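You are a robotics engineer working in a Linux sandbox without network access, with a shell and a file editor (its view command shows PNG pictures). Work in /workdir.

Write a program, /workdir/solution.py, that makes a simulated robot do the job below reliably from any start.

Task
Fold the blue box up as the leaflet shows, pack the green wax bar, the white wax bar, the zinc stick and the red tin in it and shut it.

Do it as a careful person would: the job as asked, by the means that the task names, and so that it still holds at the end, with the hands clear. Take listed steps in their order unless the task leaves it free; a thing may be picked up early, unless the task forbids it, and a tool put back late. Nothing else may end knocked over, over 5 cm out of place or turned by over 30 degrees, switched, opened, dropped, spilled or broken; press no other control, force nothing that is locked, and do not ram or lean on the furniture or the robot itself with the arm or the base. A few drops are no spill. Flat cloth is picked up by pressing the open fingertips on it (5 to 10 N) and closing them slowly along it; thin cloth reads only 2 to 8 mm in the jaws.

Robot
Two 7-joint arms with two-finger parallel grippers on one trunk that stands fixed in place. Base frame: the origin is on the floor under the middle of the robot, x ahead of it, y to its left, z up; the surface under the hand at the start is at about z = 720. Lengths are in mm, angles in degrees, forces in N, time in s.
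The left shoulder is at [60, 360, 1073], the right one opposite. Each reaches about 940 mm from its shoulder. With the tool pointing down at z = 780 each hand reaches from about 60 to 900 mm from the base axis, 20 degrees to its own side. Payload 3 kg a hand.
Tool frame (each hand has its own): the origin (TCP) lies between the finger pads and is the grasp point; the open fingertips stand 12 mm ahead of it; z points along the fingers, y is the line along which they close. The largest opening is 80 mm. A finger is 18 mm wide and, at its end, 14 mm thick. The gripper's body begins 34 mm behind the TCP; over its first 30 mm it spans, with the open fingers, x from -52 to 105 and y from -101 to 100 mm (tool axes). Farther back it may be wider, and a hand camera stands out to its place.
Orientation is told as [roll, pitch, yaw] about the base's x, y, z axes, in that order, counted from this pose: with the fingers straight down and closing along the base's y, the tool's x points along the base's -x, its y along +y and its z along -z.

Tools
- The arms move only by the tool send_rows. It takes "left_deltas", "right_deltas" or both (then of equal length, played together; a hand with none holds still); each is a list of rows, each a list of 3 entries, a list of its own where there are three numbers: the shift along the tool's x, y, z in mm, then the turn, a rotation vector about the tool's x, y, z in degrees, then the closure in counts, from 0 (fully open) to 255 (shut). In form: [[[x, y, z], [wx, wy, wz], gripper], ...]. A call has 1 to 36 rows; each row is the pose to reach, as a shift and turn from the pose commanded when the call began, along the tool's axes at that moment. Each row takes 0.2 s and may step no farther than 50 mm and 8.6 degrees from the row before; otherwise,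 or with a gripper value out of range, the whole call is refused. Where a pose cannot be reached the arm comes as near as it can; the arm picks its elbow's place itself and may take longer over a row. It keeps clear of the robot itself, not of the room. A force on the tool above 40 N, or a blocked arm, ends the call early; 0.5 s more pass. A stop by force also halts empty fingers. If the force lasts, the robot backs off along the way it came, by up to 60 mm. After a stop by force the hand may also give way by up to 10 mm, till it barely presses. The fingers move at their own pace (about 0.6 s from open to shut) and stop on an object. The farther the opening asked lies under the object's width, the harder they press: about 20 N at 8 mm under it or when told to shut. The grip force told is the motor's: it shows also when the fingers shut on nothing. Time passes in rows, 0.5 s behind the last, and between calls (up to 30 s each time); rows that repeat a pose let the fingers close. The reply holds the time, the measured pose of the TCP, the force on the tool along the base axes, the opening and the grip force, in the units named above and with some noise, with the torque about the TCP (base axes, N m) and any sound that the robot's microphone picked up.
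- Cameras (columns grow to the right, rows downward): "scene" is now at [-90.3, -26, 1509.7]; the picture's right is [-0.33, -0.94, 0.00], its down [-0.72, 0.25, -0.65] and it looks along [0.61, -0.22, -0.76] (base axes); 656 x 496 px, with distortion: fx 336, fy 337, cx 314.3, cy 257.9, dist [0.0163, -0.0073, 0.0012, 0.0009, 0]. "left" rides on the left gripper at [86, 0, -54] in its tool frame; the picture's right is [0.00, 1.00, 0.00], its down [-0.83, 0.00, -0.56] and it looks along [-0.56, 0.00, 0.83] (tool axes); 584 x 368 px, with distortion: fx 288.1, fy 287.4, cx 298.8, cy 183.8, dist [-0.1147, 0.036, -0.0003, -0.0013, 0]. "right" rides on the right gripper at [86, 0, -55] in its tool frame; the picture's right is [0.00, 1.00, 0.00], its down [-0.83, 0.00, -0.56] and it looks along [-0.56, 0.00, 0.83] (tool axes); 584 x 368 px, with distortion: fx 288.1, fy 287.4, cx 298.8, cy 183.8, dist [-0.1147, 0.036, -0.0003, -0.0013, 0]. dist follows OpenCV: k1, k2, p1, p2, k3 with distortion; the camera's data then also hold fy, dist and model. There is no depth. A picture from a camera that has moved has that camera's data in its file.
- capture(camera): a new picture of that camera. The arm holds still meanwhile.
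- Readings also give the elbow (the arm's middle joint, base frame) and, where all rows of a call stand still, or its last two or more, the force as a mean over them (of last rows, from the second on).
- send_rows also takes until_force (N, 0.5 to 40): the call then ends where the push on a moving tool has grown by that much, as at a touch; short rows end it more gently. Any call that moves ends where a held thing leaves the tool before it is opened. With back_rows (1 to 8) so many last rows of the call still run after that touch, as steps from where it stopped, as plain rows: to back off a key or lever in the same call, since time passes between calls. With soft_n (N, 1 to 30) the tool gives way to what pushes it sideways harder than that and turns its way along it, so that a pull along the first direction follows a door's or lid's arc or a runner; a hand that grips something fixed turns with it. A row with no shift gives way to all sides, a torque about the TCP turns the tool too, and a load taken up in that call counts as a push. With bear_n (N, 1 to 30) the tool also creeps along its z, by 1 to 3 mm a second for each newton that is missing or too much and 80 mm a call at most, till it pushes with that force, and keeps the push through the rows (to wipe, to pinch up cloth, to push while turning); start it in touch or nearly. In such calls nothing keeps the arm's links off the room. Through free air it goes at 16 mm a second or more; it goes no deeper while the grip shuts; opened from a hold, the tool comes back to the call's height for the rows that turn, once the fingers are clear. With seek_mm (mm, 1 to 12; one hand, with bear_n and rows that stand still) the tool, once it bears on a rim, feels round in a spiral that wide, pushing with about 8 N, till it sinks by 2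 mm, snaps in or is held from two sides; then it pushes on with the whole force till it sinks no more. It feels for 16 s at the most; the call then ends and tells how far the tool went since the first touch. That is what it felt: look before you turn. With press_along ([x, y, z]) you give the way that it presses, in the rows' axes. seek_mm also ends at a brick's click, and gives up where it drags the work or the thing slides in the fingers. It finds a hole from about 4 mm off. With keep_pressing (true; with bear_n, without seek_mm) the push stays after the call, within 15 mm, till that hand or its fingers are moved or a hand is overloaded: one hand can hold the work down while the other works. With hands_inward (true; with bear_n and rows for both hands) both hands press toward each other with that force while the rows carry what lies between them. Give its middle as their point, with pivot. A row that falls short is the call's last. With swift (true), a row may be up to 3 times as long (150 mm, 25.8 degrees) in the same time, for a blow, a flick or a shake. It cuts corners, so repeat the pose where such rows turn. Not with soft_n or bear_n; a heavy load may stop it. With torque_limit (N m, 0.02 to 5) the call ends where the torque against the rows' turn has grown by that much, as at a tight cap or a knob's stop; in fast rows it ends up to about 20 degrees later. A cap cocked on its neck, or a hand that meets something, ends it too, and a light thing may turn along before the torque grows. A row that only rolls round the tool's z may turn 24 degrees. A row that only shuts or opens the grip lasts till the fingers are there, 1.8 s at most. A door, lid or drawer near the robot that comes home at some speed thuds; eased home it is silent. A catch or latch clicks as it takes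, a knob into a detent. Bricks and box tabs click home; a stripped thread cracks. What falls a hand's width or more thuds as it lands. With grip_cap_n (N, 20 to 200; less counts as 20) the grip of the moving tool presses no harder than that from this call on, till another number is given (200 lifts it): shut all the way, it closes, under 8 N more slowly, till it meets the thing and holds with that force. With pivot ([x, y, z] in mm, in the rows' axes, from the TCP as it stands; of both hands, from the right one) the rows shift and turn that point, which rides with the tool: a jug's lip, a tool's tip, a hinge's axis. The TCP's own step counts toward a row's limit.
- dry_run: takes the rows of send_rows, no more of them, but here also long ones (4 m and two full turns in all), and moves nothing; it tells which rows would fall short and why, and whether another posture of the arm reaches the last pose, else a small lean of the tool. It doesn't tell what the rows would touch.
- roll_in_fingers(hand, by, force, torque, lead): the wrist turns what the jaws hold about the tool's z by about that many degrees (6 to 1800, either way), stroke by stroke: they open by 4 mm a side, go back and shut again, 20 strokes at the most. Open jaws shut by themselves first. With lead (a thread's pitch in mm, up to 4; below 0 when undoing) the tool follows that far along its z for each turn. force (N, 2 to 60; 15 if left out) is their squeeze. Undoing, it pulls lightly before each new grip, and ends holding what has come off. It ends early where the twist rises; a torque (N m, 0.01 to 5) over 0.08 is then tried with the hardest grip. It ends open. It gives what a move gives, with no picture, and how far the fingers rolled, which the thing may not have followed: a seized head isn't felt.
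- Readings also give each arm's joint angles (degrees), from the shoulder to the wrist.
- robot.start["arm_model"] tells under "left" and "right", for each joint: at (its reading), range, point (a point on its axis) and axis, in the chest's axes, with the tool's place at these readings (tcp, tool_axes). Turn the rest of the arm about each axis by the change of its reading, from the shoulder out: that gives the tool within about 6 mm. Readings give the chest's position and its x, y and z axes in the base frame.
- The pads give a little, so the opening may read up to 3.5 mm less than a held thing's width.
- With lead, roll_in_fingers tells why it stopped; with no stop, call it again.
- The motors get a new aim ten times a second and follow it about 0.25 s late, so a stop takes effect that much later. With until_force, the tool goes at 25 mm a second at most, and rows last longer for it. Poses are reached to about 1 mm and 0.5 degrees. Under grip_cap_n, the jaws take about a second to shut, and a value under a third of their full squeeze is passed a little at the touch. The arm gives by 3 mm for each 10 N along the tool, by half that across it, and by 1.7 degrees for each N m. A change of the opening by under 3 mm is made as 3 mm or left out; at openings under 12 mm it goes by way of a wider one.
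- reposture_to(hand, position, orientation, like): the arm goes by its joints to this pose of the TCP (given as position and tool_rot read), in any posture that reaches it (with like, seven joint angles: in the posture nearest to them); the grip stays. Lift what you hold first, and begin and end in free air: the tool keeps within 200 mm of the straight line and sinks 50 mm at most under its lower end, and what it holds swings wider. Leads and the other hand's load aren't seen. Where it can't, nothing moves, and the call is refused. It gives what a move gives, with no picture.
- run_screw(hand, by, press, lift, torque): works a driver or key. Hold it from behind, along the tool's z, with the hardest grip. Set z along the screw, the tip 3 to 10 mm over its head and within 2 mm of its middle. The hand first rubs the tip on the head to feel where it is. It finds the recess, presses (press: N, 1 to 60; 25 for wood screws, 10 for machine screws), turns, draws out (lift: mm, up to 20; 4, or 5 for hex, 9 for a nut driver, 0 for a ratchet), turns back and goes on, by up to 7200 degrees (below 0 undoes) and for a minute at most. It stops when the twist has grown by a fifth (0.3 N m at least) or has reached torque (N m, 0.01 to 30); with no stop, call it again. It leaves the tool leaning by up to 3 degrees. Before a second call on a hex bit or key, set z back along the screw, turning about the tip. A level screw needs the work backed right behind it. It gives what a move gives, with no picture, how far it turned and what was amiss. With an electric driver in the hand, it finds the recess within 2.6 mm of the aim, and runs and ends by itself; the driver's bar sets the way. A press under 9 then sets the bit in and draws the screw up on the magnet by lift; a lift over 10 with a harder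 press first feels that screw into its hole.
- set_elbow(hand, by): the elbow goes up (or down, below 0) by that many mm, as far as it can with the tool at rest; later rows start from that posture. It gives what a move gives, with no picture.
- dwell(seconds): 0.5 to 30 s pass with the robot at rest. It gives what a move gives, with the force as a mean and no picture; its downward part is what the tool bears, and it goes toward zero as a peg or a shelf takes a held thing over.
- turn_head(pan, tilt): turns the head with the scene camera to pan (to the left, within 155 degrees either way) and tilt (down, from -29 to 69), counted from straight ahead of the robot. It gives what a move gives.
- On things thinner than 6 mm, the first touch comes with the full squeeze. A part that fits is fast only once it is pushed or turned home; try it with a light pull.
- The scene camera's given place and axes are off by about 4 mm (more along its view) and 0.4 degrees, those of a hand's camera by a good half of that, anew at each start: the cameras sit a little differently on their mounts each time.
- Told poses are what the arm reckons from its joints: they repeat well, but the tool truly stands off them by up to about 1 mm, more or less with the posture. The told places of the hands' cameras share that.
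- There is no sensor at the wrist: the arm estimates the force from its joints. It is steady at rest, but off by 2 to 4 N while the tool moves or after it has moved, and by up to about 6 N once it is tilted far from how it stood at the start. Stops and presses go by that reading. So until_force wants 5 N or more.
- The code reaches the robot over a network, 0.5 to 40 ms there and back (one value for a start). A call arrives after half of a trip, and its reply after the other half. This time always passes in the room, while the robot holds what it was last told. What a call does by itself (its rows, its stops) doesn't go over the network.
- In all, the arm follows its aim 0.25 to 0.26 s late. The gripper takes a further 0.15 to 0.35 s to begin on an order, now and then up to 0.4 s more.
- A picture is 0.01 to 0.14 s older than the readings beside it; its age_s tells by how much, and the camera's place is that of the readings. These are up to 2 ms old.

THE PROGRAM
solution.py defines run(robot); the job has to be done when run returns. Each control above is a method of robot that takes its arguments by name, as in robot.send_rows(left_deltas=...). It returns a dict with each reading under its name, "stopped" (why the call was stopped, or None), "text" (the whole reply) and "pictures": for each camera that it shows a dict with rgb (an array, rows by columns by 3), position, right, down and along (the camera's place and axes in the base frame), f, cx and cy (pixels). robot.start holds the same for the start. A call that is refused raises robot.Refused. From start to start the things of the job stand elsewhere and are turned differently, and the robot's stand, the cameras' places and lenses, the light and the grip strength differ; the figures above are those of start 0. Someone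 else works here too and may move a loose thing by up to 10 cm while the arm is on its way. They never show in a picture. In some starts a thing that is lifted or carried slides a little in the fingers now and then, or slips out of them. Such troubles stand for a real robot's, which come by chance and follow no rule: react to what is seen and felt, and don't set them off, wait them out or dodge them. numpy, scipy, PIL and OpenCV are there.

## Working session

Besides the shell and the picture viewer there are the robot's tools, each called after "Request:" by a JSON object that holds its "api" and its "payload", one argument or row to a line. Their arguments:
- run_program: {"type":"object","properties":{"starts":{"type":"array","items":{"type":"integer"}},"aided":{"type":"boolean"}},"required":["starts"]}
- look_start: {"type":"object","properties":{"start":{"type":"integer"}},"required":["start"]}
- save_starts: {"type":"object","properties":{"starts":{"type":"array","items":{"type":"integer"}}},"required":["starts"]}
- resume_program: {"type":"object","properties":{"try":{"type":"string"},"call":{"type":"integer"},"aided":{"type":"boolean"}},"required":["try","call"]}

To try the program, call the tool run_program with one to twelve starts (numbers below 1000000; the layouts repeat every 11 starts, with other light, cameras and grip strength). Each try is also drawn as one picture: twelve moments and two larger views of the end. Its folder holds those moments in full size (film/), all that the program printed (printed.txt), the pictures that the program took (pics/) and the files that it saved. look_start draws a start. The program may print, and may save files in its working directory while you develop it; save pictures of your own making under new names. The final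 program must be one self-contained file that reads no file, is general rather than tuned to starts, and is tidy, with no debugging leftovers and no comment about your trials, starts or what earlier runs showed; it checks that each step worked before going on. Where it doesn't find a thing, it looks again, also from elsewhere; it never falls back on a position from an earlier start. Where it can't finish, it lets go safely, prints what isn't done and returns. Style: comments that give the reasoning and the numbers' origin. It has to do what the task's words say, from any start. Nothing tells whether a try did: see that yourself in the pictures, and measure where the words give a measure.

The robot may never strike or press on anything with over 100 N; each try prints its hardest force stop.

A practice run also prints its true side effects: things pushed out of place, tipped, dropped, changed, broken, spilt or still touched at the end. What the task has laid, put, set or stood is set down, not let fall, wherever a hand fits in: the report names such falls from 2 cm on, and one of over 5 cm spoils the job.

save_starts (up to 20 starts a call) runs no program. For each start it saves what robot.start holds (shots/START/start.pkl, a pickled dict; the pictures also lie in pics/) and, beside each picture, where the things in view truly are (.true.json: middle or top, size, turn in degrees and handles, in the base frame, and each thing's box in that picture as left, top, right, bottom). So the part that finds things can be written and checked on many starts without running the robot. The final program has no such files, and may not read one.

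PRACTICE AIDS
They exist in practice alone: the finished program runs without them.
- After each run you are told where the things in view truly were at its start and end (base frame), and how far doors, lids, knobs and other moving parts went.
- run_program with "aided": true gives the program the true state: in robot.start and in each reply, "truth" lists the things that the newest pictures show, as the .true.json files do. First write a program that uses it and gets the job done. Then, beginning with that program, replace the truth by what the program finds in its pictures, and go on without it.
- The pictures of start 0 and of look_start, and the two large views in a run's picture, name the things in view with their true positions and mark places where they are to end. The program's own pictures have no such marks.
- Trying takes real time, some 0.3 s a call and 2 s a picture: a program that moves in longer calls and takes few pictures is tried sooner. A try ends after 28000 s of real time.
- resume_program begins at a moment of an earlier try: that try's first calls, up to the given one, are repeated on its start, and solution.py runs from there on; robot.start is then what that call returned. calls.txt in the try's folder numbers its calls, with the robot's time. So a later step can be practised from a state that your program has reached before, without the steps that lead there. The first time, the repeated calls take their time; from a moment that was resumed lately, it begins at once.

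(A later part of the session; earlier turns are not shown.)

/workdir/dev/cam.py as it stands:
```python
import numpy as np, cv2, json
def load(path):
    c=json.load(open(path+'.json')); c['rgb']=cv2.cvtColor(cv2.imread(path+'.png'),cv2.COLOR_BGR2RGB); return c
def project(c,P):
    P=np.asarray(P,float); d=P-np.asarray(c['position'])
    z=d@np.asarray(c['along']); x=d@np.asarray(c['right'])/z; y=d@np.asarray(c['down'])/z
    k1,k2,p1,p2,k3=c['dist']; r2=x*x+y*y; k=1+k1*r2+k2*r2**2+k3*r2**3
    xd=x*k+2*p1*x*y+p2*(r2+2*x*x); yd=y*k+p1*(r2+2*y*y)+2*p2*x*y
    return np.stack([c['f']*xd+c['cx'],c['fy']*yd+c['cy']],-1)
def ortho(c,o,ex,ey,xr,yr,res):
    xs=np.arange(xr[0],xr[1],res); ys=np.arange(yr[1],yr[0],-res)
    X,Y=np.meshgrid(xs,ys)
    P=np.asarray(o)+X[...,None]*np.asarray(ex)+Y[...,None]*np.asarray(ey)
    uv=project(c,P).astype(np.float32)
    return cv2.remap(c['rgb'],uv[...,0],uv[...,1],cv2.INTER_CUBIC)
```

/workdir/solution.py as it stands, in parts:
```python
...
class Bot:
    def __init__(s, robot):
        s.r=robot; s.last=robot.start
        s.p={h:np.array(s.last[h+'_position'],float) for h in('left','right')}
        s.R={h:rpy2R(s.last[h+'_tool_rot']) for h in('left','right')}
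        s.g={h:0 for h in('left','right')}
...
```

View /tmp/a.png

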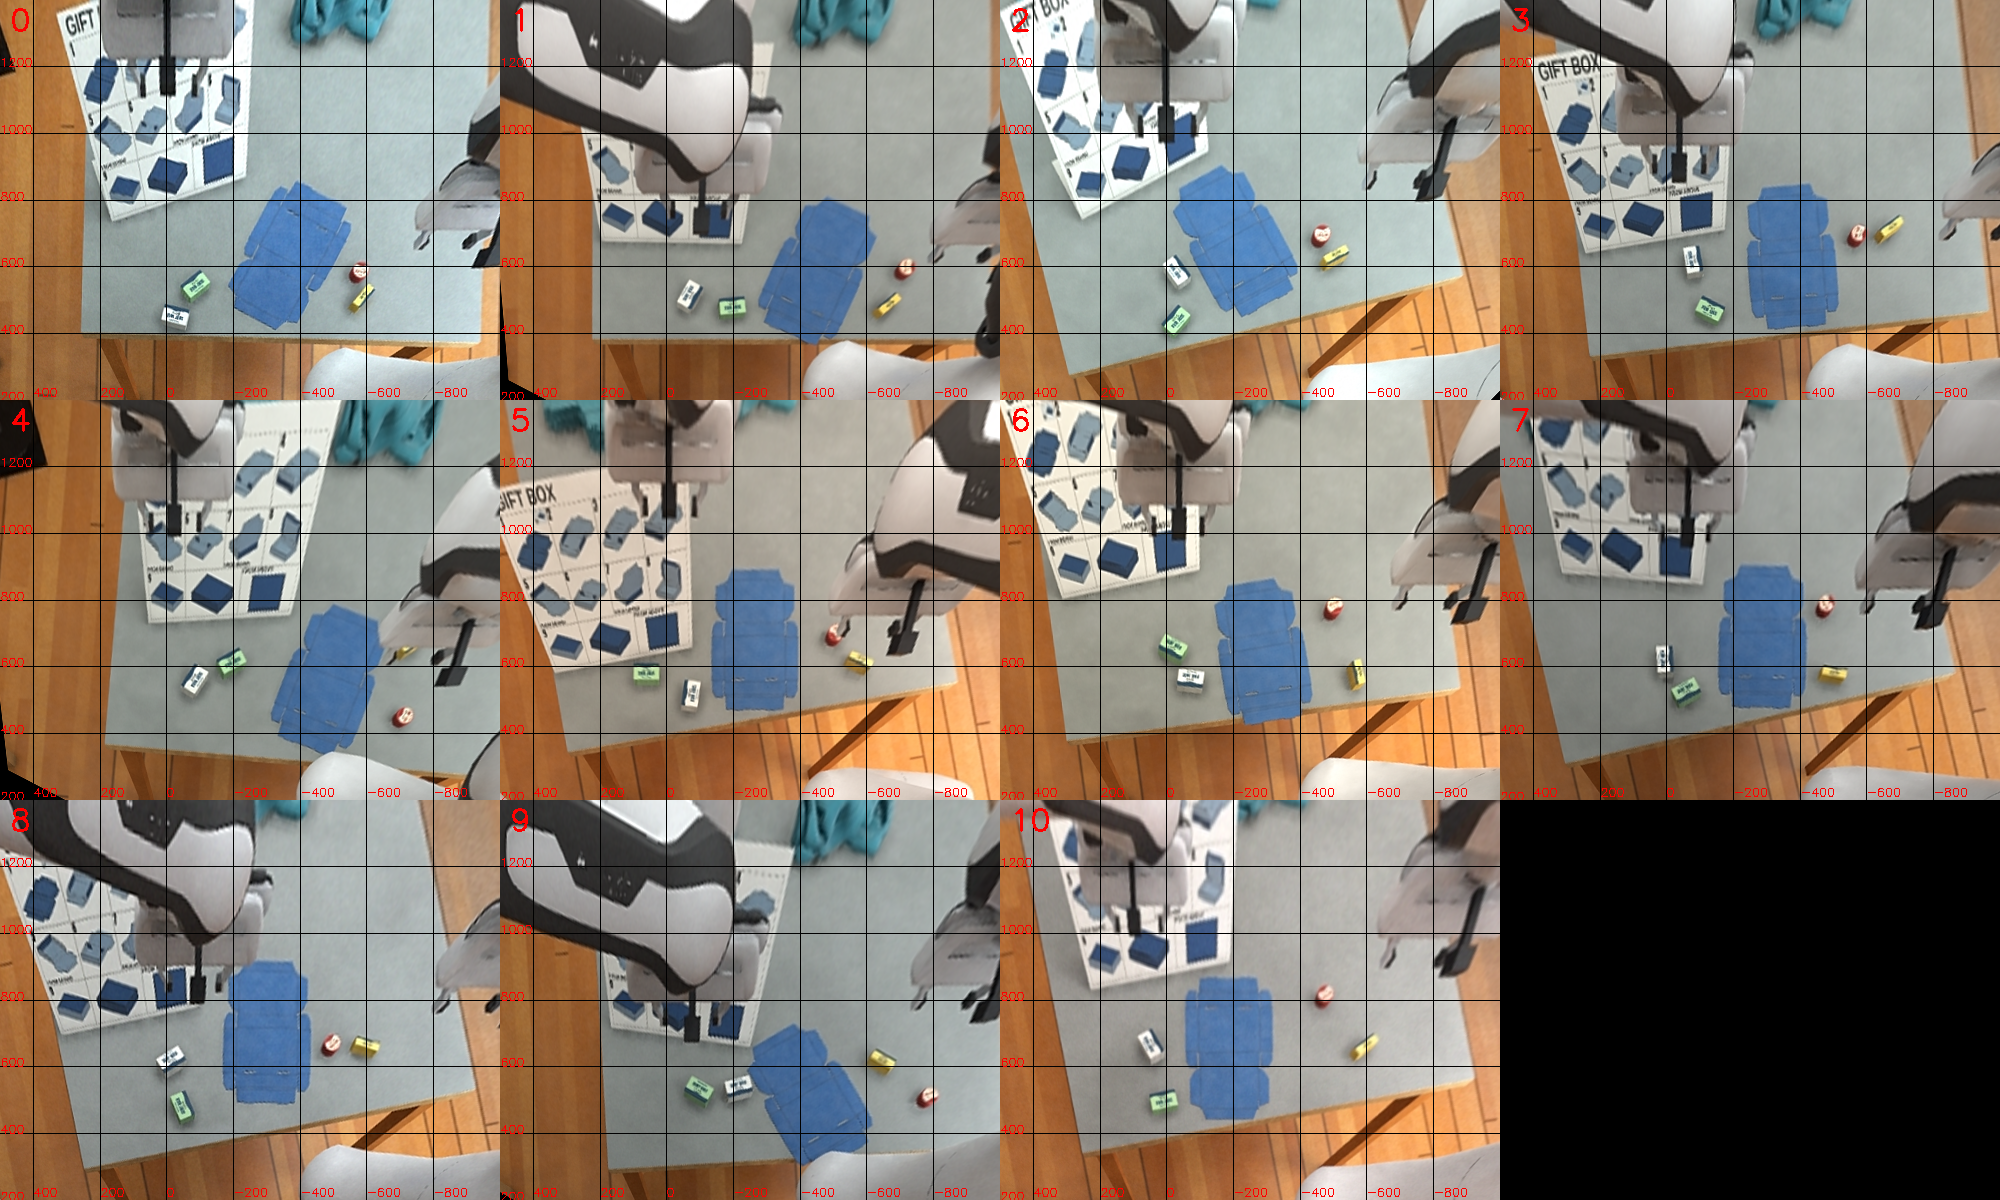

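```bash
cd /workdir; cat > dev/base.py <<'EOF'
import numpy as np, cv2, json, pickle
from scipy.spatial.transform import Rotation as Rot, Slerp
R0 = np.diag([-1.0, 1.0, -1.0])
def rpy2R(rpy): return Rot.from_euler('xyz', rpy, degrees=True).as_matrix() @ R0
def R2rpy(R): return Rot.from_matrix(R @ R0).as_euler('xyz', degrees=True)
def unit(v):
    v=np.asarray(v,float); return v/np.linalg.norm(v)
def rot(axis,deg): return Rot.from_rotvec(unit(axis)*np.radians(deg)).as_matrix()
def frame(z,x=None,y=None):
    z=unit(z)
    if x is not None:
        y=unit(np.cross(z,x)); x=np.cross(y,z)
    else:
        x=unit(np.cross(y,z)); y=np.cross(z,x)
    return np.stack([x,y,z],1)
def cnt(w): return int(round(np.clip(255*(1-w/80),0,255)))
H=('left','right')
class Bot:
    def __init__(s, robot):
        s.r=robot; s.last=robot.start; s.p={}; s.R={}; s.g={}
        for h in H:
            s.sync(h); w=s.last[h+'_gripper_width']; s.g[h]=255 if w<1.5 else cnt(w)
    def sync(s,h):
        s.p[h]=np.array(s.last[h+'_position'],float); s.R[h]=rpy2R(s.last[h+'_tool_rot'])
    def path(s,h,way,step=40,astep=8,hold=0,quiet=False,**kw):
        """way: list of (p,R,g)"""
        P=[];p0,R_0,g0=s.p[h],s.R[h],s.g[h]
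        for w in way:
            p=np.asarray(w[0],float); R=w[1] if len(w)>1 and w[1] is not None else R_0; g=w[2] if len(w)>2 and w[2] is not None else g0
            rv=Rot.from_matrix(R_0.T@R).as_rotvec()
            n=int(max(1,np.ceil(np.linalg.norm(p-p0)/step),np.ceil(np.degrees(np.linalg.norm(rv))/astep)))
            for i in range(1,n+1): P.append((p0+(p-p0)*i/n,R_0@Rot.from_rotvec(rv*i/n).as_matrix(),g))
            p0,R_0,g0=p,R,g
        P+=[P[-1]]*hold
        while P:
            Q,P=P[:36],P[36:]
            rows=[[(s.R[h].T@(p-s.p[h])).tolist(),Rot.from_matrix(s.R[h].T@R).as_rotvec(degrees=True).tolist(),g] for p,R,g in Q]
            rep=s.last=s.r.send_rows(**{h+'_deltas':rows},**kw)
            s.p[h],s.R[h],s.g[h]=Q[-1]
            err=np.array(rep[h+'_position'])-s.p[h]; ea=np.degrees(Rot.from_matrix(s.R[h].T@rpy2R(rep[h+'_tool_rot'])).magnitude())
            if not quiet: print('t%.1f'%rep['time'],h,np.round(s.p[h],1),'err',np.round(err,1),'%.1f'%ea,'F',rep[h+'_contact_force'],'w',rep[h+'_gripper_width'],rep['stopped'] or '',s.extra(rep))
            if rep['stopped'] or 'bear_n' in kw: s.sync(h)
            if rep['stopped']: break
        return rep
    def extra(s,rep):
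        skip=('time','left_','right_','chest','head','left joints','right joints')
        return ' | '.join(l for l in rep['text'].split('\n') if not l.startswith(skip))
    def move(s,h,p,R=None,g=None,**kw): return s.path(h,[(p,R,g)],**kw)
    def truth(s,rep=None):
        return {t['name'].replace('blue box ',''):t for t in (rep or s.last).get('truth',[])}
    def angles(s,rep=None,all=False):
        T=s.truth(rep); b=T.get('blue box')
        print('   box',b and (b['centre'],b['yaw'],b['tilt']),{n:t['now'] for n,t in T.items() if 'now' in t and (all or abs(t['now'])>0.5)})
    def cap(s,c):
        rep=s.r.capture(camera=c); s.shot=rep; return rep
EOF
cat dev/base.py > solution.py; cat >> solution.py <<'EOF'
def run(robot):
    b=Bot(robot)
    b.move('right',[550,-250,950],rpy2R([0,0,0]),255,hold=5)
    # left camera looks along -y at the right fingertips
    def look(target,d,along,up):
        along=unit(along); right=unit(np.cross(along,up)); down=np.cross(along,right)
        Rc=np.stack([right,down,along],1)
        Rt=np.array([[0,1,0],[-.827,0,-.5625],[-.5625,0,.827]]).T
        R=Rc@Rt.T
        return np.asarray(target)-along*d-R@np.array([86,0,-54]),R
    p,R=look([550,-250,950],260,[0,-1,0],[0,0,-1]); print(p,R2rpy(R))
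    b.move('left',[500,50,1000],rpy2R([0,0,-45]))
    b.move('left',p,R,hold=2)
    b.cap('left')
    b.move('right',[550,-250,950],rpy2R([0,0,45]),255)
    b.move('right',[550,-250,950],rpy2R([0,0,90]),255,hold=2)
    b.cap('left'); b.cap('right')
    b.move('right',[550,-250,950],None,128,hold=5)
    b.cap('left')
    p,R=look([550,-250,1040],380,[0,-1,0],[0,0,-1])
    b.move('left',p,R,hold=2)
    b.cap('left')
    b.move('right',[550,-250,950],rpy2R([0,0,0]),0)
    b.cap('left')
    b.move('right',[550,-250,950],rpy2R([0,0,0]),255,hold=4)
    p,R=look([550,-250,945],170,[0,-1,0],[0,0,-1])
    b.move('left',p,R,hold=2)
    b.cap('left')
    b.move('right',[550,-250,950],rpy2R([0,0,90]),255,hold=2)
    b.cap('left')
    b.angles(all=True)
EOF
```

```text
(no output)
```

Request:
{"api": "run_program", "payload": {
  "starts": [7],
  "aided": true
}}

```text
start 7: the program ran to its end; ended at 25 s after 19 calls; force stops 2, the hardest at 53 N; side effects: none; picture: runs/003_start7/film.png
truly, at the start (base frame, mm): blue box middle [628.0, -283.0, 721.0], turned -91.0 degrees; green wax bar middle [508.0, -56.0, 732.0], turned -62.0 degrees; blue box inside top [629.0, -283.0, 723.0], turned -91.0 degrees; white wax bar middle [599.0, 6.0, 732.0], turned 4.0 degrees; zinc stick middle [561.0, -484.0, 733.0], turned 80.0 degrees; red tin middle [762.0, -463.0, 731.0], turned 30.0 degrees; blue box left side middle [630.0, -172.0, 721.0], turned to 0.0 degrees (shut 90.0, open 0.0); blue box left front ear middle [540.0, -171.0, 721.0], turned to 0.0 degrees (shut 90.0, open 0.0); blue box left back ear middle [718.0, -174.0, 721.0], turned to 0.0 degrees (shut 90.0, open 0.0); blue box right front ear middle [536.0, -393.0, 721.0], turned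 to 0.0 degrees (shut 90.0, open 0.0); blue box inner wall middle [494.0, -281.0, 721.0], turned to 0.0 degrees (shut 90.0, open 0.0); blue box left lid wing middle [804.0, -185.0, 721.0], turned to 0.0 degrees (shut 90.0, open 0.0); blue box wall top middle [516.0, -281.0, 721.0], turned to -0.0 degrees (shut 90.0, open 0.0); blue box front wall middle [539.0, -282.0, 721.0], turned to -0.0 degrees (shut 90.0, open 0.0); blue box right side middle [626.0, -394.0, 721.0], turned to 0.0 degrees (shut 90.0, open 0.0); blue box back wall middle [716.0, -285.0, 721.0], turned to -0.0 degrees (shut 90.0, open 0.0)
truly, at the end (base frame, mm): blue box middle [628.0, -283.0, 721.0], turned -91.0 degrees; green wax bar middle [508.0, -56.0, 732.0], turned -62.0 degrees; blue box inside top [629.0, -283.0, 723.0], turned -91.0 degrees; white wax bar middle [599.0, 6.0, 732.0], turned 4.0 degrees; zinc stick middle [561.0, -484.0, 733.0], turned 80.0 degrees; red tin middle [762.0, -463.0, 731.0], turned 30.0 degrees; blue box front wall middle [539.0, -282.0, 721.0], turned to -0.0 degrees (shut 90.0, open 0.0); blue box wall top middle [516.0, -281.0, 721.0], turned to -0.0 degrees (shut 90.0, open 0.0); blue box inner wall middle [494.0, -281.0, 721.0], turned to 0.0 degrees (shut 90.0, open 0.0); blue box left front ear middle [540.0, -171.0, 721.0], turned to 0.0 degrees (shut 90.0, open 0.0); blue box left side middle [630.0, -172.0, 721.0], turned to 0.0 degrees (shut 90.0, open 0.0); blue box right front ear middle [536.0, -393.0, 721.0], turned to 0.0 degrees (shut 90.0, open 0.0); blue box right side middle [626.0, -394.0, 721.0], turned to 0.0 degrees (shut 90.0, open 0.0); blue box back wall middle [716.0, -285.0, 721.0], turned to -0.0 degrees (shut 90.0, open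 0.0); blue box left back ear middle [718.0, -174.0, 721.0], turned to 0.0 degrees (shut 90.0, open 0.0); blue box right back ear middle [714.0, -396.0, 721.0], turned to 0.0 degrees (shut 90.0, open 0.0)
truly, parts that move: blue box left side turns from 90 (shut) to 0 (open) degrees: 0 at the start, 0 to 0 on the way, 0 at the end; blue box left front ear turns from 90 (shut) to 0 (open) degrees: 0 at the start, 0 to 0 on the way, 0 at the end; blue box left back ear turns from 90 (shut) to 0 (open) degrees: 0 at the start, 0 to 0 on the way, 0 at the end; blue box right front ear turns from 90 (shut) to 0 (open) degrees: 0 at the start, 0 to 0 on the way, 0 at the end; blue box inner wall turns from 90 (shut) to 0 (open) degrees: 0 at the start, 0 to 0 on the way, 0 at the end; blue box left lid wing turns from 90 (shut) to 0 (open) degrees: 0 at the start, 0 to 0 on the way, 0 at the end; blue box wall top turns from 90 (shut) to 0 (open) degrees: -0 at the start, -0 to -0 on the way, -0 at the end; blue box front wall turns from 90 (shut) to 0 (open) degrees: -0 at the start, -0 to -0 on the way, -0 at the end
t2.8 right [ 550. -250.  950.] err [ 0.3 -0.5 -0.2] 0.2 F [0.4, 0.3, 0.7] w 0.0  
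[550.    -83.033 990.747] [-2.54444375e-14 -5.57776659e+01 -9.00000000e+01]
t4.7 left [ 500.   50. 1000.] err [-0.5  0.1  0.1] 0.1 F [0.4, -0.1, 0.6] w 80.0  
t7.5 left [550.  -83.  990.7] err [-0.3  0.  -0. ] 0.2 F [1.9, -0.3, 2.5] w 80.0  
t9.3 right [ 550. -250.  950.] err [0.5 0.  0. ] 0.3 F [1.4, 0.7, 0.9] w 0.0  
t11.4 right [ 550. -250.  950.] err [ 0.3 -0.3 -0.1] 0.3 F [1.2, 0.4, 0.1] w 0.0  
t13.7 right [ 550. -250.  950.] err [ 0.3 -0.3 -0.1] 0.3 F [1.3, 0.4, 0.0] w 40.0  
t15.5 left [ 550.    37.  1080.7] err [-0.7  0.3 -0.3] 0.2 F [0.9, 0.2, 1.0] w 80.0  
t18.5 right [ 550. -250.  950.] err [ 0.6 -0.4  0.1] 0.2 F [1.1, -0.1, -1.0] w 80.0  
t20.7 right [ 550. -250.  950.] err [ 0.6 -0.4  0.1] 0.1 F [1.1, -0.2, -1.0] w 0.0  
t22.6 left [ 550.  -173.   985.7] err [ 0.4 17.6  8. ] 0.3 F [0.8, 1.7, 3.5] w 80.0 stopped in row 7 (left hand): the force on the tool passed its limit at 53 N (the readings are from after the stop) (hand on the other arm); the commanded pose is now the measured one stops so far: 1, the hardest at 53 N | stopped in row 7 (left hand): the force on the tool passed its limit at 53 N (the readings are from after the stop) (hand on the other arm); the commanded pose is now the measured one
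t24.5 right [ 550. -250.  950.] err [10.   0.5  2.1] 55.8 F [2.7, 0.9, -0.4] w 10.0 stopped in row 7 (right hand): the force on the tool passed its limit at 47 N (the readings are from after the stop) (hand on the other arm); the commanded pose is now the measured one stops so far: 2, the hardest at 53 N | stopped in row 7 (right hand): the force on the tool passed its limit at 47 N (the readings are from after the stop) (hand on the other arm); the commanded pose is now the measured one
   box ([628.0, -283.0, 721.0], -91.0, 0) {'front wall': -0.0, 'wall top': -0.0, 'inner wall': 0.0, 'left front ear': 0.0, 'left side': 0.0, 'right front ear': 0.0, 'right side': 0.0, 'back wall': -0.0, 'left back ear': 0.0, 'right back ear': 0.0}
```

```bash
cd /workdir; ls runs/003_start7/pics; python3 -c "
import sys,glob; sys.path.insert(0,'dev')
from cam import *
fs=sorted(glob.glob('runs/003_start7/pics/*_left.png'))[1:]
ims=[]
for f,(rng,res) in zip(fs,[(0,0)]*5):
    c=load(f[:-4])
    im=ortho(c,[550,-250,950],[-1,0,0],[0,0,1],(-150,150),(-30,270),0.5)
    for x in range(-150,150,10): cv2.line(im,(int((x+150)/.5),590 if x%50 else 570),(int((x+150)/.5),600),(255,0,0),1)
    for y in range(-30,270,10): cv2.line(im,(0,int((270-y)/.5)),(12 if y%50 else 30,int((270-y)/.5)),(255,0,0),1)
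    ims.append(im)
c=load(sorted(glob.glob('runs/003_start7/pics/*_right.png'))[1][:-4]); im=ims[0]*0; im[:368,:584]=c['rgb']; ims.append(im)
cv2.imwrite('/tmp/a.png',np.vstack([np.hstack(ims[i*3:i*3+3]) for i in range(2)])[...,::-1])
"
```

```text
000_left.json
000_left.png
000_right.json
000_right.png
000_scene.json
000_scene.png
005_left.json
005_left.png
008_left.json
008_left.png
009_right.json
009_right.png
012_left.json
012_left.png
014_left.json
014_left.png
016_left.json
016_left.png
020_left.json
020_left.png
022_left.json
022_left.png
```

View /tmp/a.png

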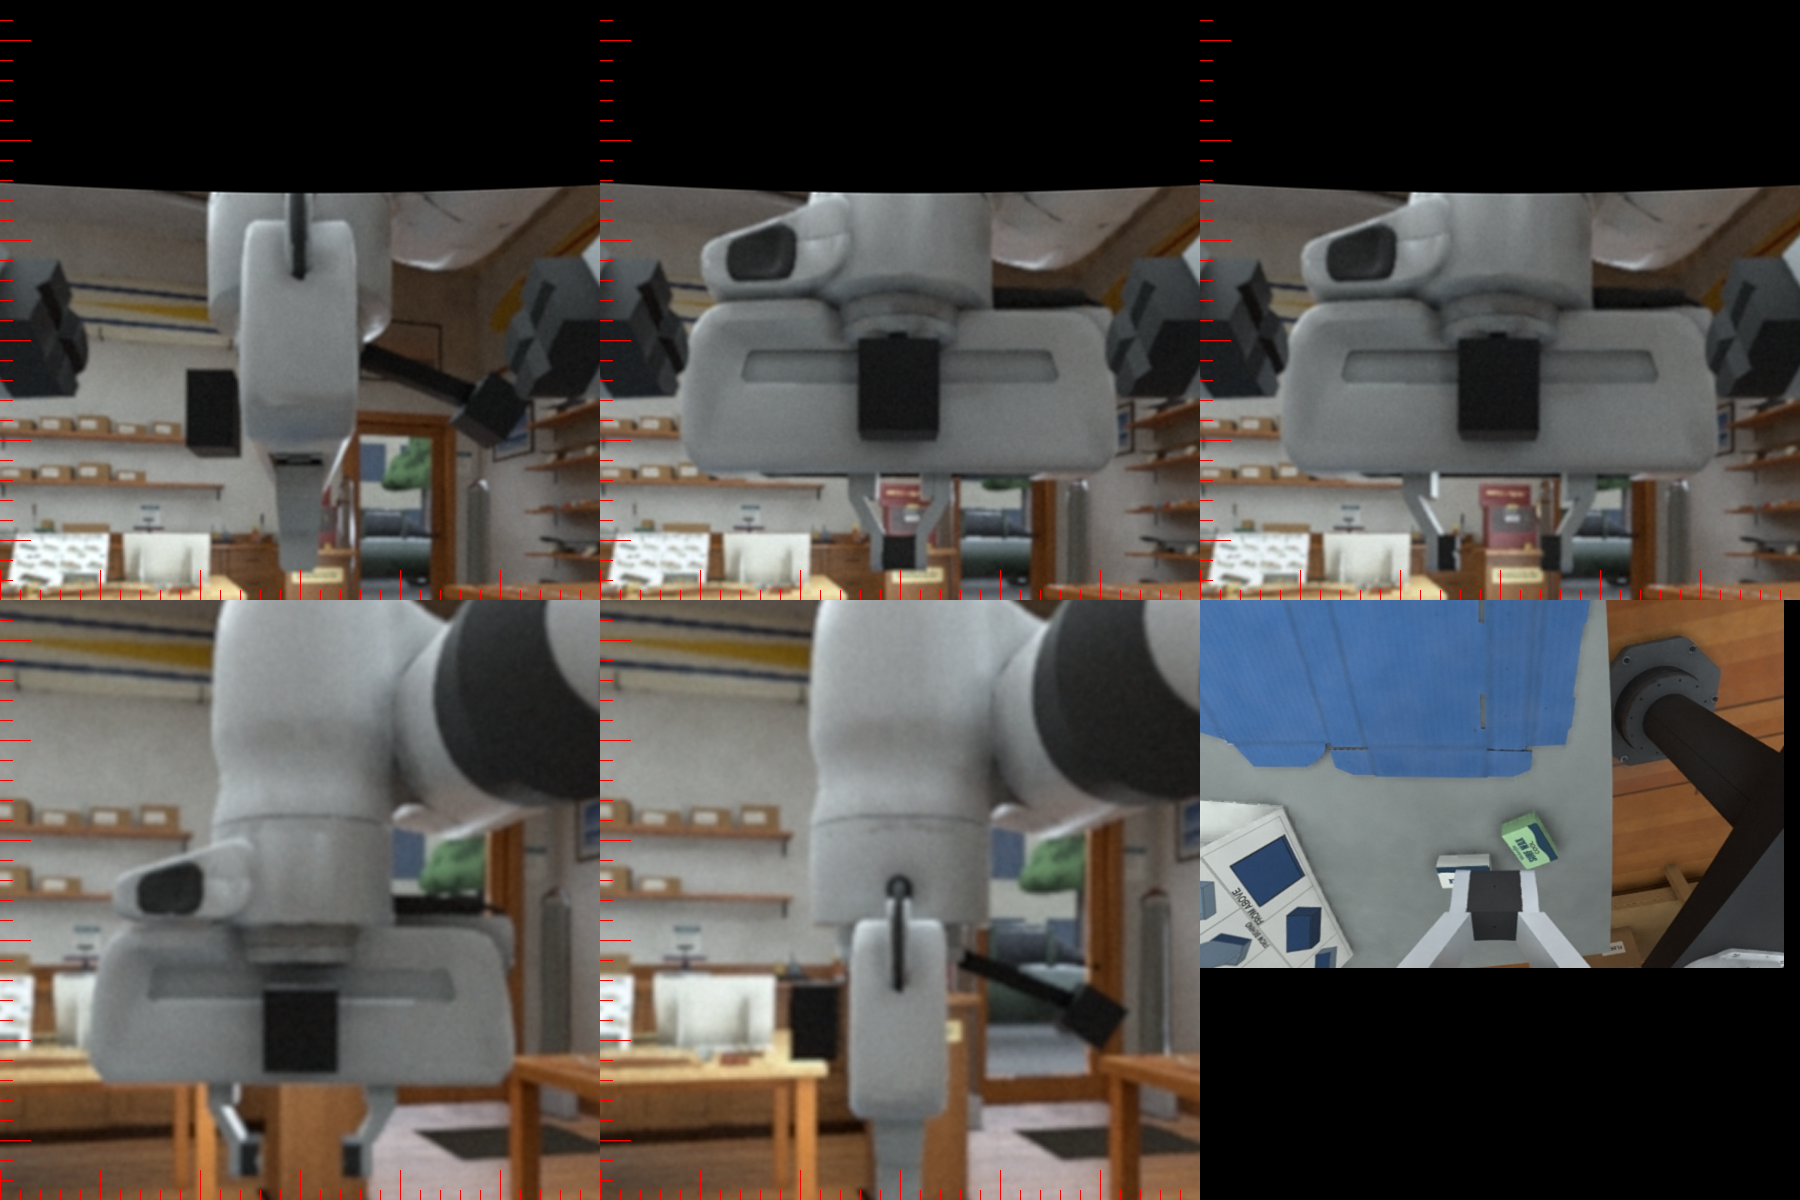

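```bash
cd /workdir; python3 -c "
import sys,glob; sys.path.insert(0,'dev')
from cam import *
ims=[]
for f,o in (('020_left',[550,-250,950]),('008_left',[550,-250,950]),('012_left',[550,-250,950])):
    c=load('runs/003_start7/pics/'+f)
    im=ortho(c,o,[-1,0,0],[0,0,1],(-50,50),(-25,55),0.16)
    im=(255*(im/255.)**0.7).astype(np.uint8)
    for x in range(-50,50,10): cv2.line(im,(int((x+50)/.16),470),(int((x+50)/.16),500),(255,0,0),1)
    for y in range(-20,55,10): cv2.line(im,(0,int((55-y)/.16)),(12 if y%50 else 30,int((55-y)/.16)),(255,0,0),1)
    ims.append(im)
cv2.imwrite('/tmp/a.png',np.hstack(ims)[...,::-1])
"
cat dev/base.py > solution.py; cat >> solution.py <<'EOF'
def run(robot):
    b=Bot(robot)
    T=b.truth(); bx=T['blue box']; yaw=bx['yaw']
    Q=rot([0,0,1],yaw); O=np.array([*bx['centre'][:2],720.])
    W=lambda x,y,z: O+Q@np.array([x,y,z])
    Z=np.array([0,0,1.]); ex,ey=Q[:,0],Q[:,1]
    # left hand: shut, leaning away to the left, pressing on the base
    zl=unit(-Z+0.5*ex); Rl=frame(zl,x=-ex)
    b.move('left',W(-50,0,200),Rl,255)
    b.move('left',W(-50,0,30))
    b.move('left',W(-50,0,5),until_force=6,step=3)
    b.move('left',b.p['left'],hold=4,bear_n=15,keep_pressing=True)
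    b.angles(all=True)
    # right hand: shut, straight down, fingers' closing line along the edge
    Rr=frame(-Z,x=ex)
    b.move('right',W(150,0,150),Rr,255)
    b.move('right',W(150,0,25))
    b.move('right',W(150,0,5),until_force=6,step=3)
    z0=b.p['right'][2]-720
    b.move('right',W(150,0,z0+2),hold=2)
    b.cap('right'); b.angles(b.shot,all=True)
    b.move('right',W(130,0,z0+2),until_force=6,step=2)
    b.angles()
    x0=(Q.T@(b.p['right']-O))[0]
    for k in range(1,6):
        b.move('right',W(x0-0.5-0.08*k*k*1.5,0,z0+2+3*k)); b.angles()
    b.cap('right'); b.angles(b.shot,all=True)
EOF
```

```text
(no output)
```

View /tmp/a.png

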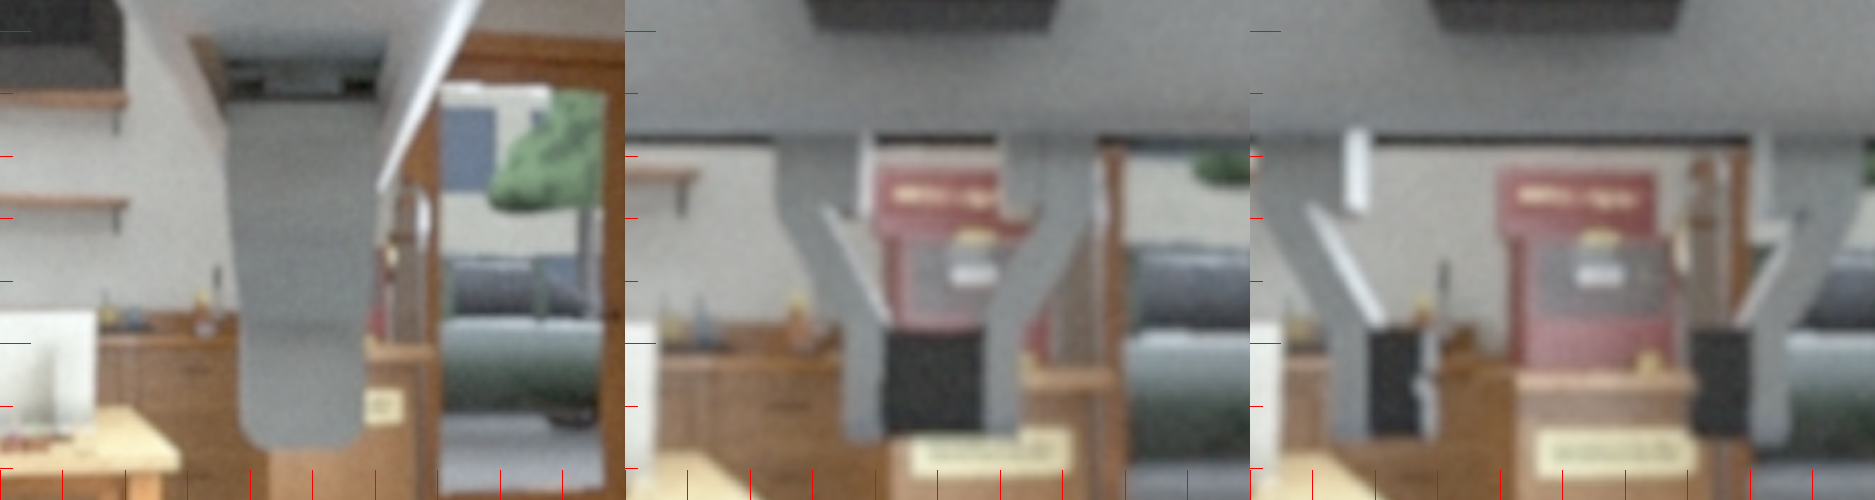

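Request:
{"api": "run_program", "payload": {
  "starts": [7],
  "aided": true
}}

```text
start 7: the program ran to its end; ended at 21 s after 16 calls; force stops 0; side effects: kit box is still touched; picture: runs/004_start7/film.png
truly, at the start (base frame, mm): blue box middle [628.0, -283.0, 721.0], turned -91.0 degrees; green wax bar middle [508.0, -56.0, 732.0], turned -62.0 degrees; blue box inside top [629.0, -283.0, 723.0], turned -91.0 degrees; white wax bar middle [599.0, 6.0, 732.0], turned 4.0 degrees; zinc stick middle [561.0, -484.0, 733.0], turned 80.0 degrees; red tin middle [762.0, -463.0, 731.0], turned 30.0 degrees; blue box left side middle [630.0, -172.0, 721.0], turned to 0.0 degrees (shut 90.0, open 0.0); blue box left front ear middle [540.0, -171.0, 721.0], turned to 0.0 degrees (shut 90.0, open 0.0); blue box left back ear middle [718.0, -174.0, 721.0], turned to 0.0 degrees (shut 90.0, open 0.0); blue box right front ear middle [536.0, -393.0, 721.0], turned to 0.0 degrees (shut 90.0, open 0.0); blue box inner wall middle [494.0, -281.0, 721.0], turned to 0.0 degrees (shut 90.0, open 0.0); blue box left lid wing middle [804.0, -185.0, 721.0], turned to 0.0 degrees (shut 90.0, open 0.0); blue box wall top middle [516.0, -281.0, 721.0], turned to -0.0 degrees (shut 90.0, open 0.0); blue box front wall middle [539.0, -282.0, 721.0], turned to -0.0 degrees (shut 90.0, open 0.0); blue box right side middle [626.0, -394.0, 721.0], turned to 0.0 degrees (shut 90.0, open 0.0); blue box back wall middle [716.0, -285.0, 721.0], turned to -0.0 degrees (shut 90.0, open 0.0)
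truly, at the end (base frame, mm): blue box middle [630.0, -288.0, 721.0], turned -91.0 degrees; green wax bar middle [508.0, -56.0, 732.0], turned -62.0 degrees; blue box inside top [632.0, -288.0, 723.0], turned -91.0 degrees; white wax bar middle [599.0, 6.0, 732.0], turned 4.0 degrees; zinc stick middle [561.0, -484.0, 733.0], turned 80.0 degrees; red tin middle [762.0, -463.0, 731.0], turned 30.0 degrees; blue box right side middle [628.0, -399.0, 722.0], turned to 0.1 degrees (shut 90.0, open 0.0); blue box left side middle [632.0, -177.0, 722.0], turned to 0.0 degrees (shut 90.0, open 0.0); blue box right front ear middle [538.0, -397.0, 722.0], turned to 0.0 degrees (shut 90.0, open 0.0); blue box right back ear middle [716.0, -400.0, 722.0], turned to 0.0 degrees (shut 90.0, open 0.0); blue box back wall middle [719.0, -290.0, 721.0], turned to 0.0 degrees (shut 90.0, open 0.0); blue box front wall middle [541.0, -287.0, 722.0], turned to 0.0 degrees (shut 90.0, open 0.0); blue box left back ear middle [720.0, -179.0, 722.0], turned to 0.0 degrees (shut 90.0, open 0.0); blue box left front ear middle [542.0, -176.0, 722.0], turned to 0.0 degrees (shut 90.0, open 0.0); blue box wall top middle [519.0, -286.0, 722.0], turned to -0.0 degrees (shut 90.0, open 0.0); blue box inner wall middle [496.0, -286.0, 722.0], turned to -0.0 degrees (shut 90.0, open 0.0)
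truly, parts that move: blue box left side turns from 90 (shut) to 0 (open) degrees: 0 at the start, 0 to 0 on the way, 0 at the end; blue box left front ear turns from 90 (shut) to 0 (open) degrees: 0 at the start, 0 to 0 on the way, 0 at the end; blue box left back ear turns from 90 (shut) to 0 (open) degrees: 0 at the start, 0 to 0 on the way, 0 at the end; blue box right front ear turns from 90 (shut) to 0 (open) degrees: 0 at the start, 0 to 0 on the way, 0 at the end; blue box inner wall turns from 90 (shut) to 0 (open) degrees: 0 at the start, 0 to 0 on the way, -0 at the end; blue box left lid wing turns from 90 (shut) to 0 (open) degrees: 0 at the start, 0 to 0 on the way, 0 at the end; blue box wall top turns from 90 (shut) to 0 (open) degrees: -0 at the start, -0 to -0 on the way, -0 at the end; blue box front wall turns from 90 (shut) to 0 (open) degrees: -0 at the start, -0 to -0 on the way, 0 at the end
box ([630.0, -287.0, 721.0], -91.0, 0) {'left side': 0.0, 'back wall': 0.0, 'front wall': 0.0, 'left back ear': 0.0, 'left front ear': 0.0, 'wall top': -0.0, 'inner wall': -0.0, 'right side': 0.0, 'lid': -0.0, 'left lid wing': 0.0}
t11.1 right [ 625.4 -433.   870. ] err [ 0.2 -0.2  0.8] 0.2 F [1.2, 0.2, -0.7] w 0.0  
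t12.6 right [ 625.4 -433.   745. ] err [-0.5 -0.3  0. ] 0.3 F [1.6, 0.3, 0.4] w 0.0  
t14.5 right [ 625.4 -433.   725. ] err [-0.4  0.2  6.8] 0.3 F [1.8, 1.8, 0.7] w 0.0 stopped in row 7 (right hand): the force on the tool changed by as much as was asked; the commanded pose now lies on the row's line, as far along as the tool got stopped in row 7 (right hand): the force on the tool changed by as much as was asked; the commanded pose now lies on the row's line, as far along as the tool got
t15.6 right [ 625.4 -433.   733.8] err [0.5 0.2 0.1] 0.0 F [1.5, 1.8, 0.0] w 0.0  
   box ([630.0, -288.0, 721.0], -91.0, 0) {'right side': 0.0, 'left side': 0.0, 'right front ear': 0.0, 'right back ear': 0.0, 'back wall': 0.0, 'front wall': 0.0, 'left back ear': 0.0, 'left front ear': 0.0, 'wall top': -0.0, 'inner wall': -0.0}
t17.5 right [ 625.7 -413.   733.8] err [  0.7 -15.2   0.2] 0.1 F [0.2, 1.5, -1.0] w 0.0 stopped in row 6 (right hand): the force on the tool changed by as much as was asked; the commanded pose now lies on the row's line, as far along as the tool got stopped in row 6 (right hand): the force on the tool changed by as much as was asked; the commanded pose now lies on the row's line, as far along as the tool got
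   box ([630.0, -288.0, 721.0], -91.0, 0) {}
t18.3 right [ 625.5 -427.6  736.8] err [-0.5  0.1 -0.2] 0.0 F [0.1, 1.2, -1.4] w 0.0  
   box ([630.0, -288.0, 721.0], -91.0, 0) {}
t19.0 right [ 625.5 -427.2  739.8] err [-1.   0.8 -0.6] 0.0 F [0.9, 0.8, -2.4] w 0.0  
   box ([630.0, -288.0, 721.0], -91.0, 0) {}
t19.8 right [ 625.5 -426.6  742.8] err [-0.7  0.1 -0.2] 0.1 F [1.2, 1.0, -1.5] w 0.0  
   box ([630.0, -288.0, 721.0], -91.0, 0) {}
t20.5 right [ 625.5 -425.8  745.8] err [0.2 0.5 0.1] 0.0 F [0.1, 0.7, -1.5] w 0.0  
   box ([630.0, -288.0, 721.0], -91.0, 0) {}
t21.3 right [ 625.5 -424.7  748.8] err [0.1 0.5 0.1] 0.1 F [0.3, 1.2, 0.7] w 0.0  
   box ([630.0, -288.0, 721.0], -91.0, 0) {}
   box ([630.0, -288.0, 721.0], -91.0, 0) {'right side': 0.1, 'left side': 0.0, 'right front ear': 0.0, 'right back ear': 0.0, 'back wall': 0.0, 'front wall': 0.0, 'left back ear': 0.0, 'left front ear': 0.0, 'wall top': -0.0, 'inner wall': -0.0}
```

```bash
cd /workdir; head -5 runs/004_start7/printed.txt; cat runs/004_start7/calls.txt | head -20; ls runs/004_start7/pics
```

```text
t3.1 left [ 628.9 -233.   920. ] err [0.  0.  0.2] 0.3 F [1.1, 1.1, 1.5] w 0.0  
t4.7 left [ 628.9 -233.   750. ] err [ 0.1 -0.5  0.4] 0.3 F [0.0, -1.0, 2.5] w 0.0  
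t6.6 left [ 628.9 -233.   725. ] err [ 0.4  0.4 12.9] 0.2 F [0.5, 0.4, 1.1] w 0.0 stopped in row 7 (left hand): the force on the tool changed by as much as was asked; the commanded pose now lies on the row's line, as far along as the tool got stopped in row 7 (left hand): the force on the tool changed by as much as was asked; the commanded pose now lies on the row's line, as far along as the tool got
t8.1 left [ 629.3 -232.6  737.9] err [ 1.8 -4.3 -0.1] 0.4 F [0.8, 3.0, 13.6] w 0.0  
   box ([630.0, -287.0, 721.0], -91.0, 0) {'left side': 0.0, 'back wall': 0.0, 'front wall': 0.0, 'left back ear': 0.0, 'left front ear': 0.0, 'wall top': -0.0, 'inner wall': -0.0, 'right side': 0.0, 'lid': -0.0, 'left lid wing': 0.0}
1 3.1 s send_rows
2 4.7 s send_rows
3 6.6 s send_rows
4 8.1 s send_rows
5 11.1 s send_rows
6 12.6 s send_rows
7 14.5 s send_rows
8 15.6 s send_rows
9 15.7 s capture
10 17.5 s send_rows
11 18.3 s send_rows
12 19.0 s send_rows
13 19.8 s send_rows
14 20.5 s send_rows
15 21.3 s send_rows
16 21.3 s capture
000_left.json
000_left.png
000_right.json
000_right.png
000_scene.json
000_scene.png
011_right.json
011_right.png
019_right.json
019_right.png
```

View /workdir/runs/004_start7/film.png

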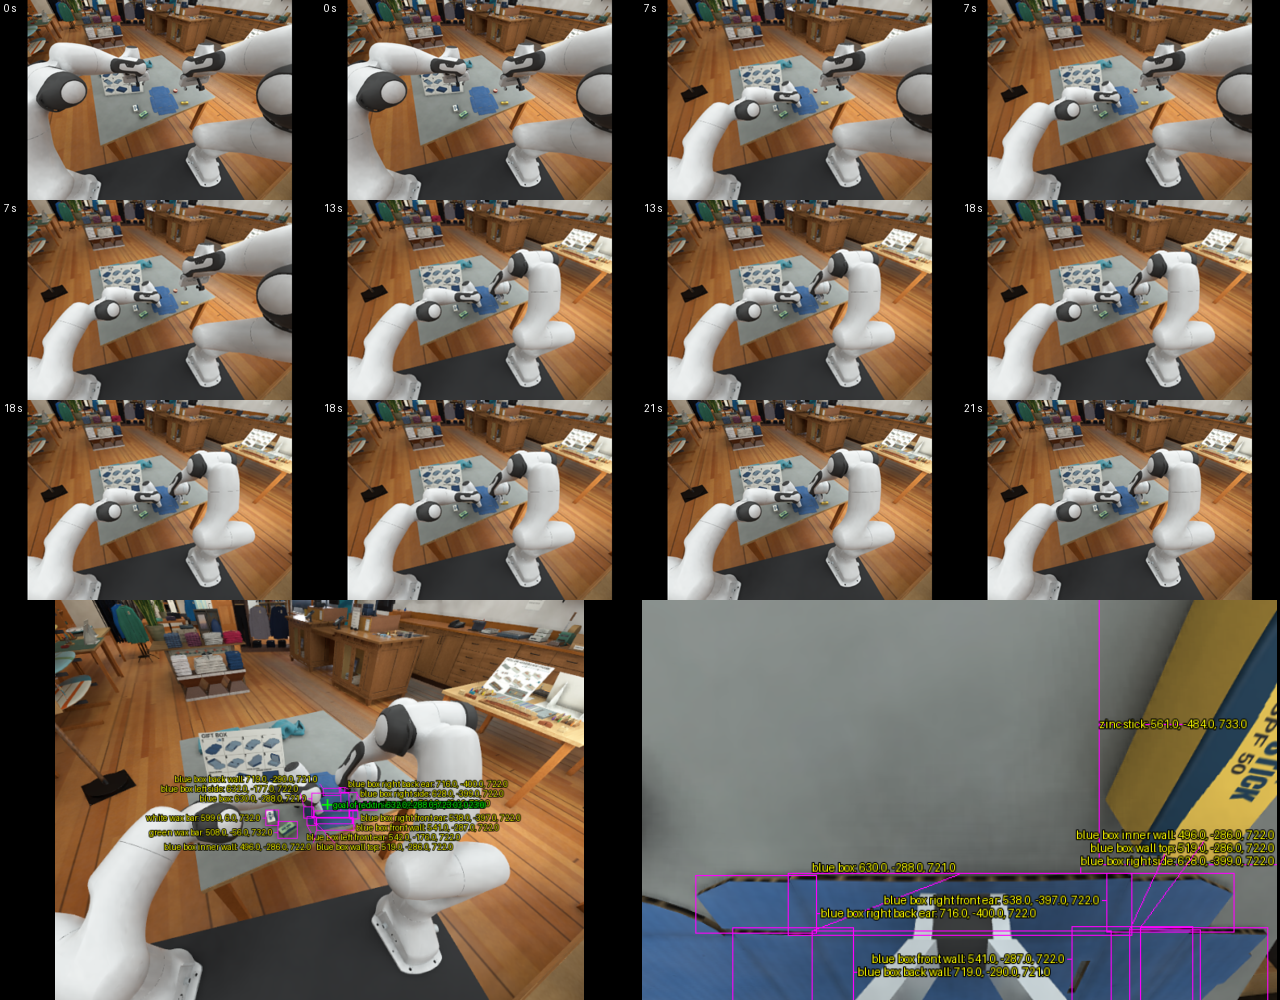

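```bash
cd /workdir; sed -i "s/rep\['stopped'\] or '',s.extra(rep))/s.extra(rep)[:150])/" dev/base.py
cat dev/base.py > solution.py; cat >> solution.py <<'EOF'
def run(robot):
    b=Bot(robot)
    T=b.truth(); bx=T['blue box']; yaw=bx['yaw']
    Q=rot([0,0,1],yaw); O=np.array([*bx['centre'][:2],720.])
    W=lambda x,y,z: O+Q@np.array([x,y,z])
    Z=np.array([0,0,1.]); ex,ey=Q[:,0],Q[:,1]
    zl=unit(-Z+0.5*ex); Rl=frame(zl,x=-ex)
    b.move('left',W(-50,0,200),Rl,255)
    b.move('left',W(-50,0,25))
    b.move('left',W(-50,0,5),until_force=6,step=3)
    b.move('left',b.p['left']-4*Z,hold=3)
    b.angles(all=True)
    Rr=frame(-Z,x=ex)
    b.move('right',W(150,0,150),Rr,255)
    b.move('right',W(150,0,13),hold=2)
    b.move('right',W(130,0,13),until_force=6,step=2)
    x0=(Q.T@(b.p['right']-O))[0]; print('x0',x0)
    b.move('right',W(x0-1.5,0,13),hold=2); b.angles()
    for k in range(1,9):
        a=np.radians(4*k)
        b.move('right',W(x0-1.5-39*(1-np.cos(a)),0,13+39*np.sin(a))); b.angles()
    b.cap('right'); b.angles(b.shot,all=True)
EOF
```

```text
(no output)
```

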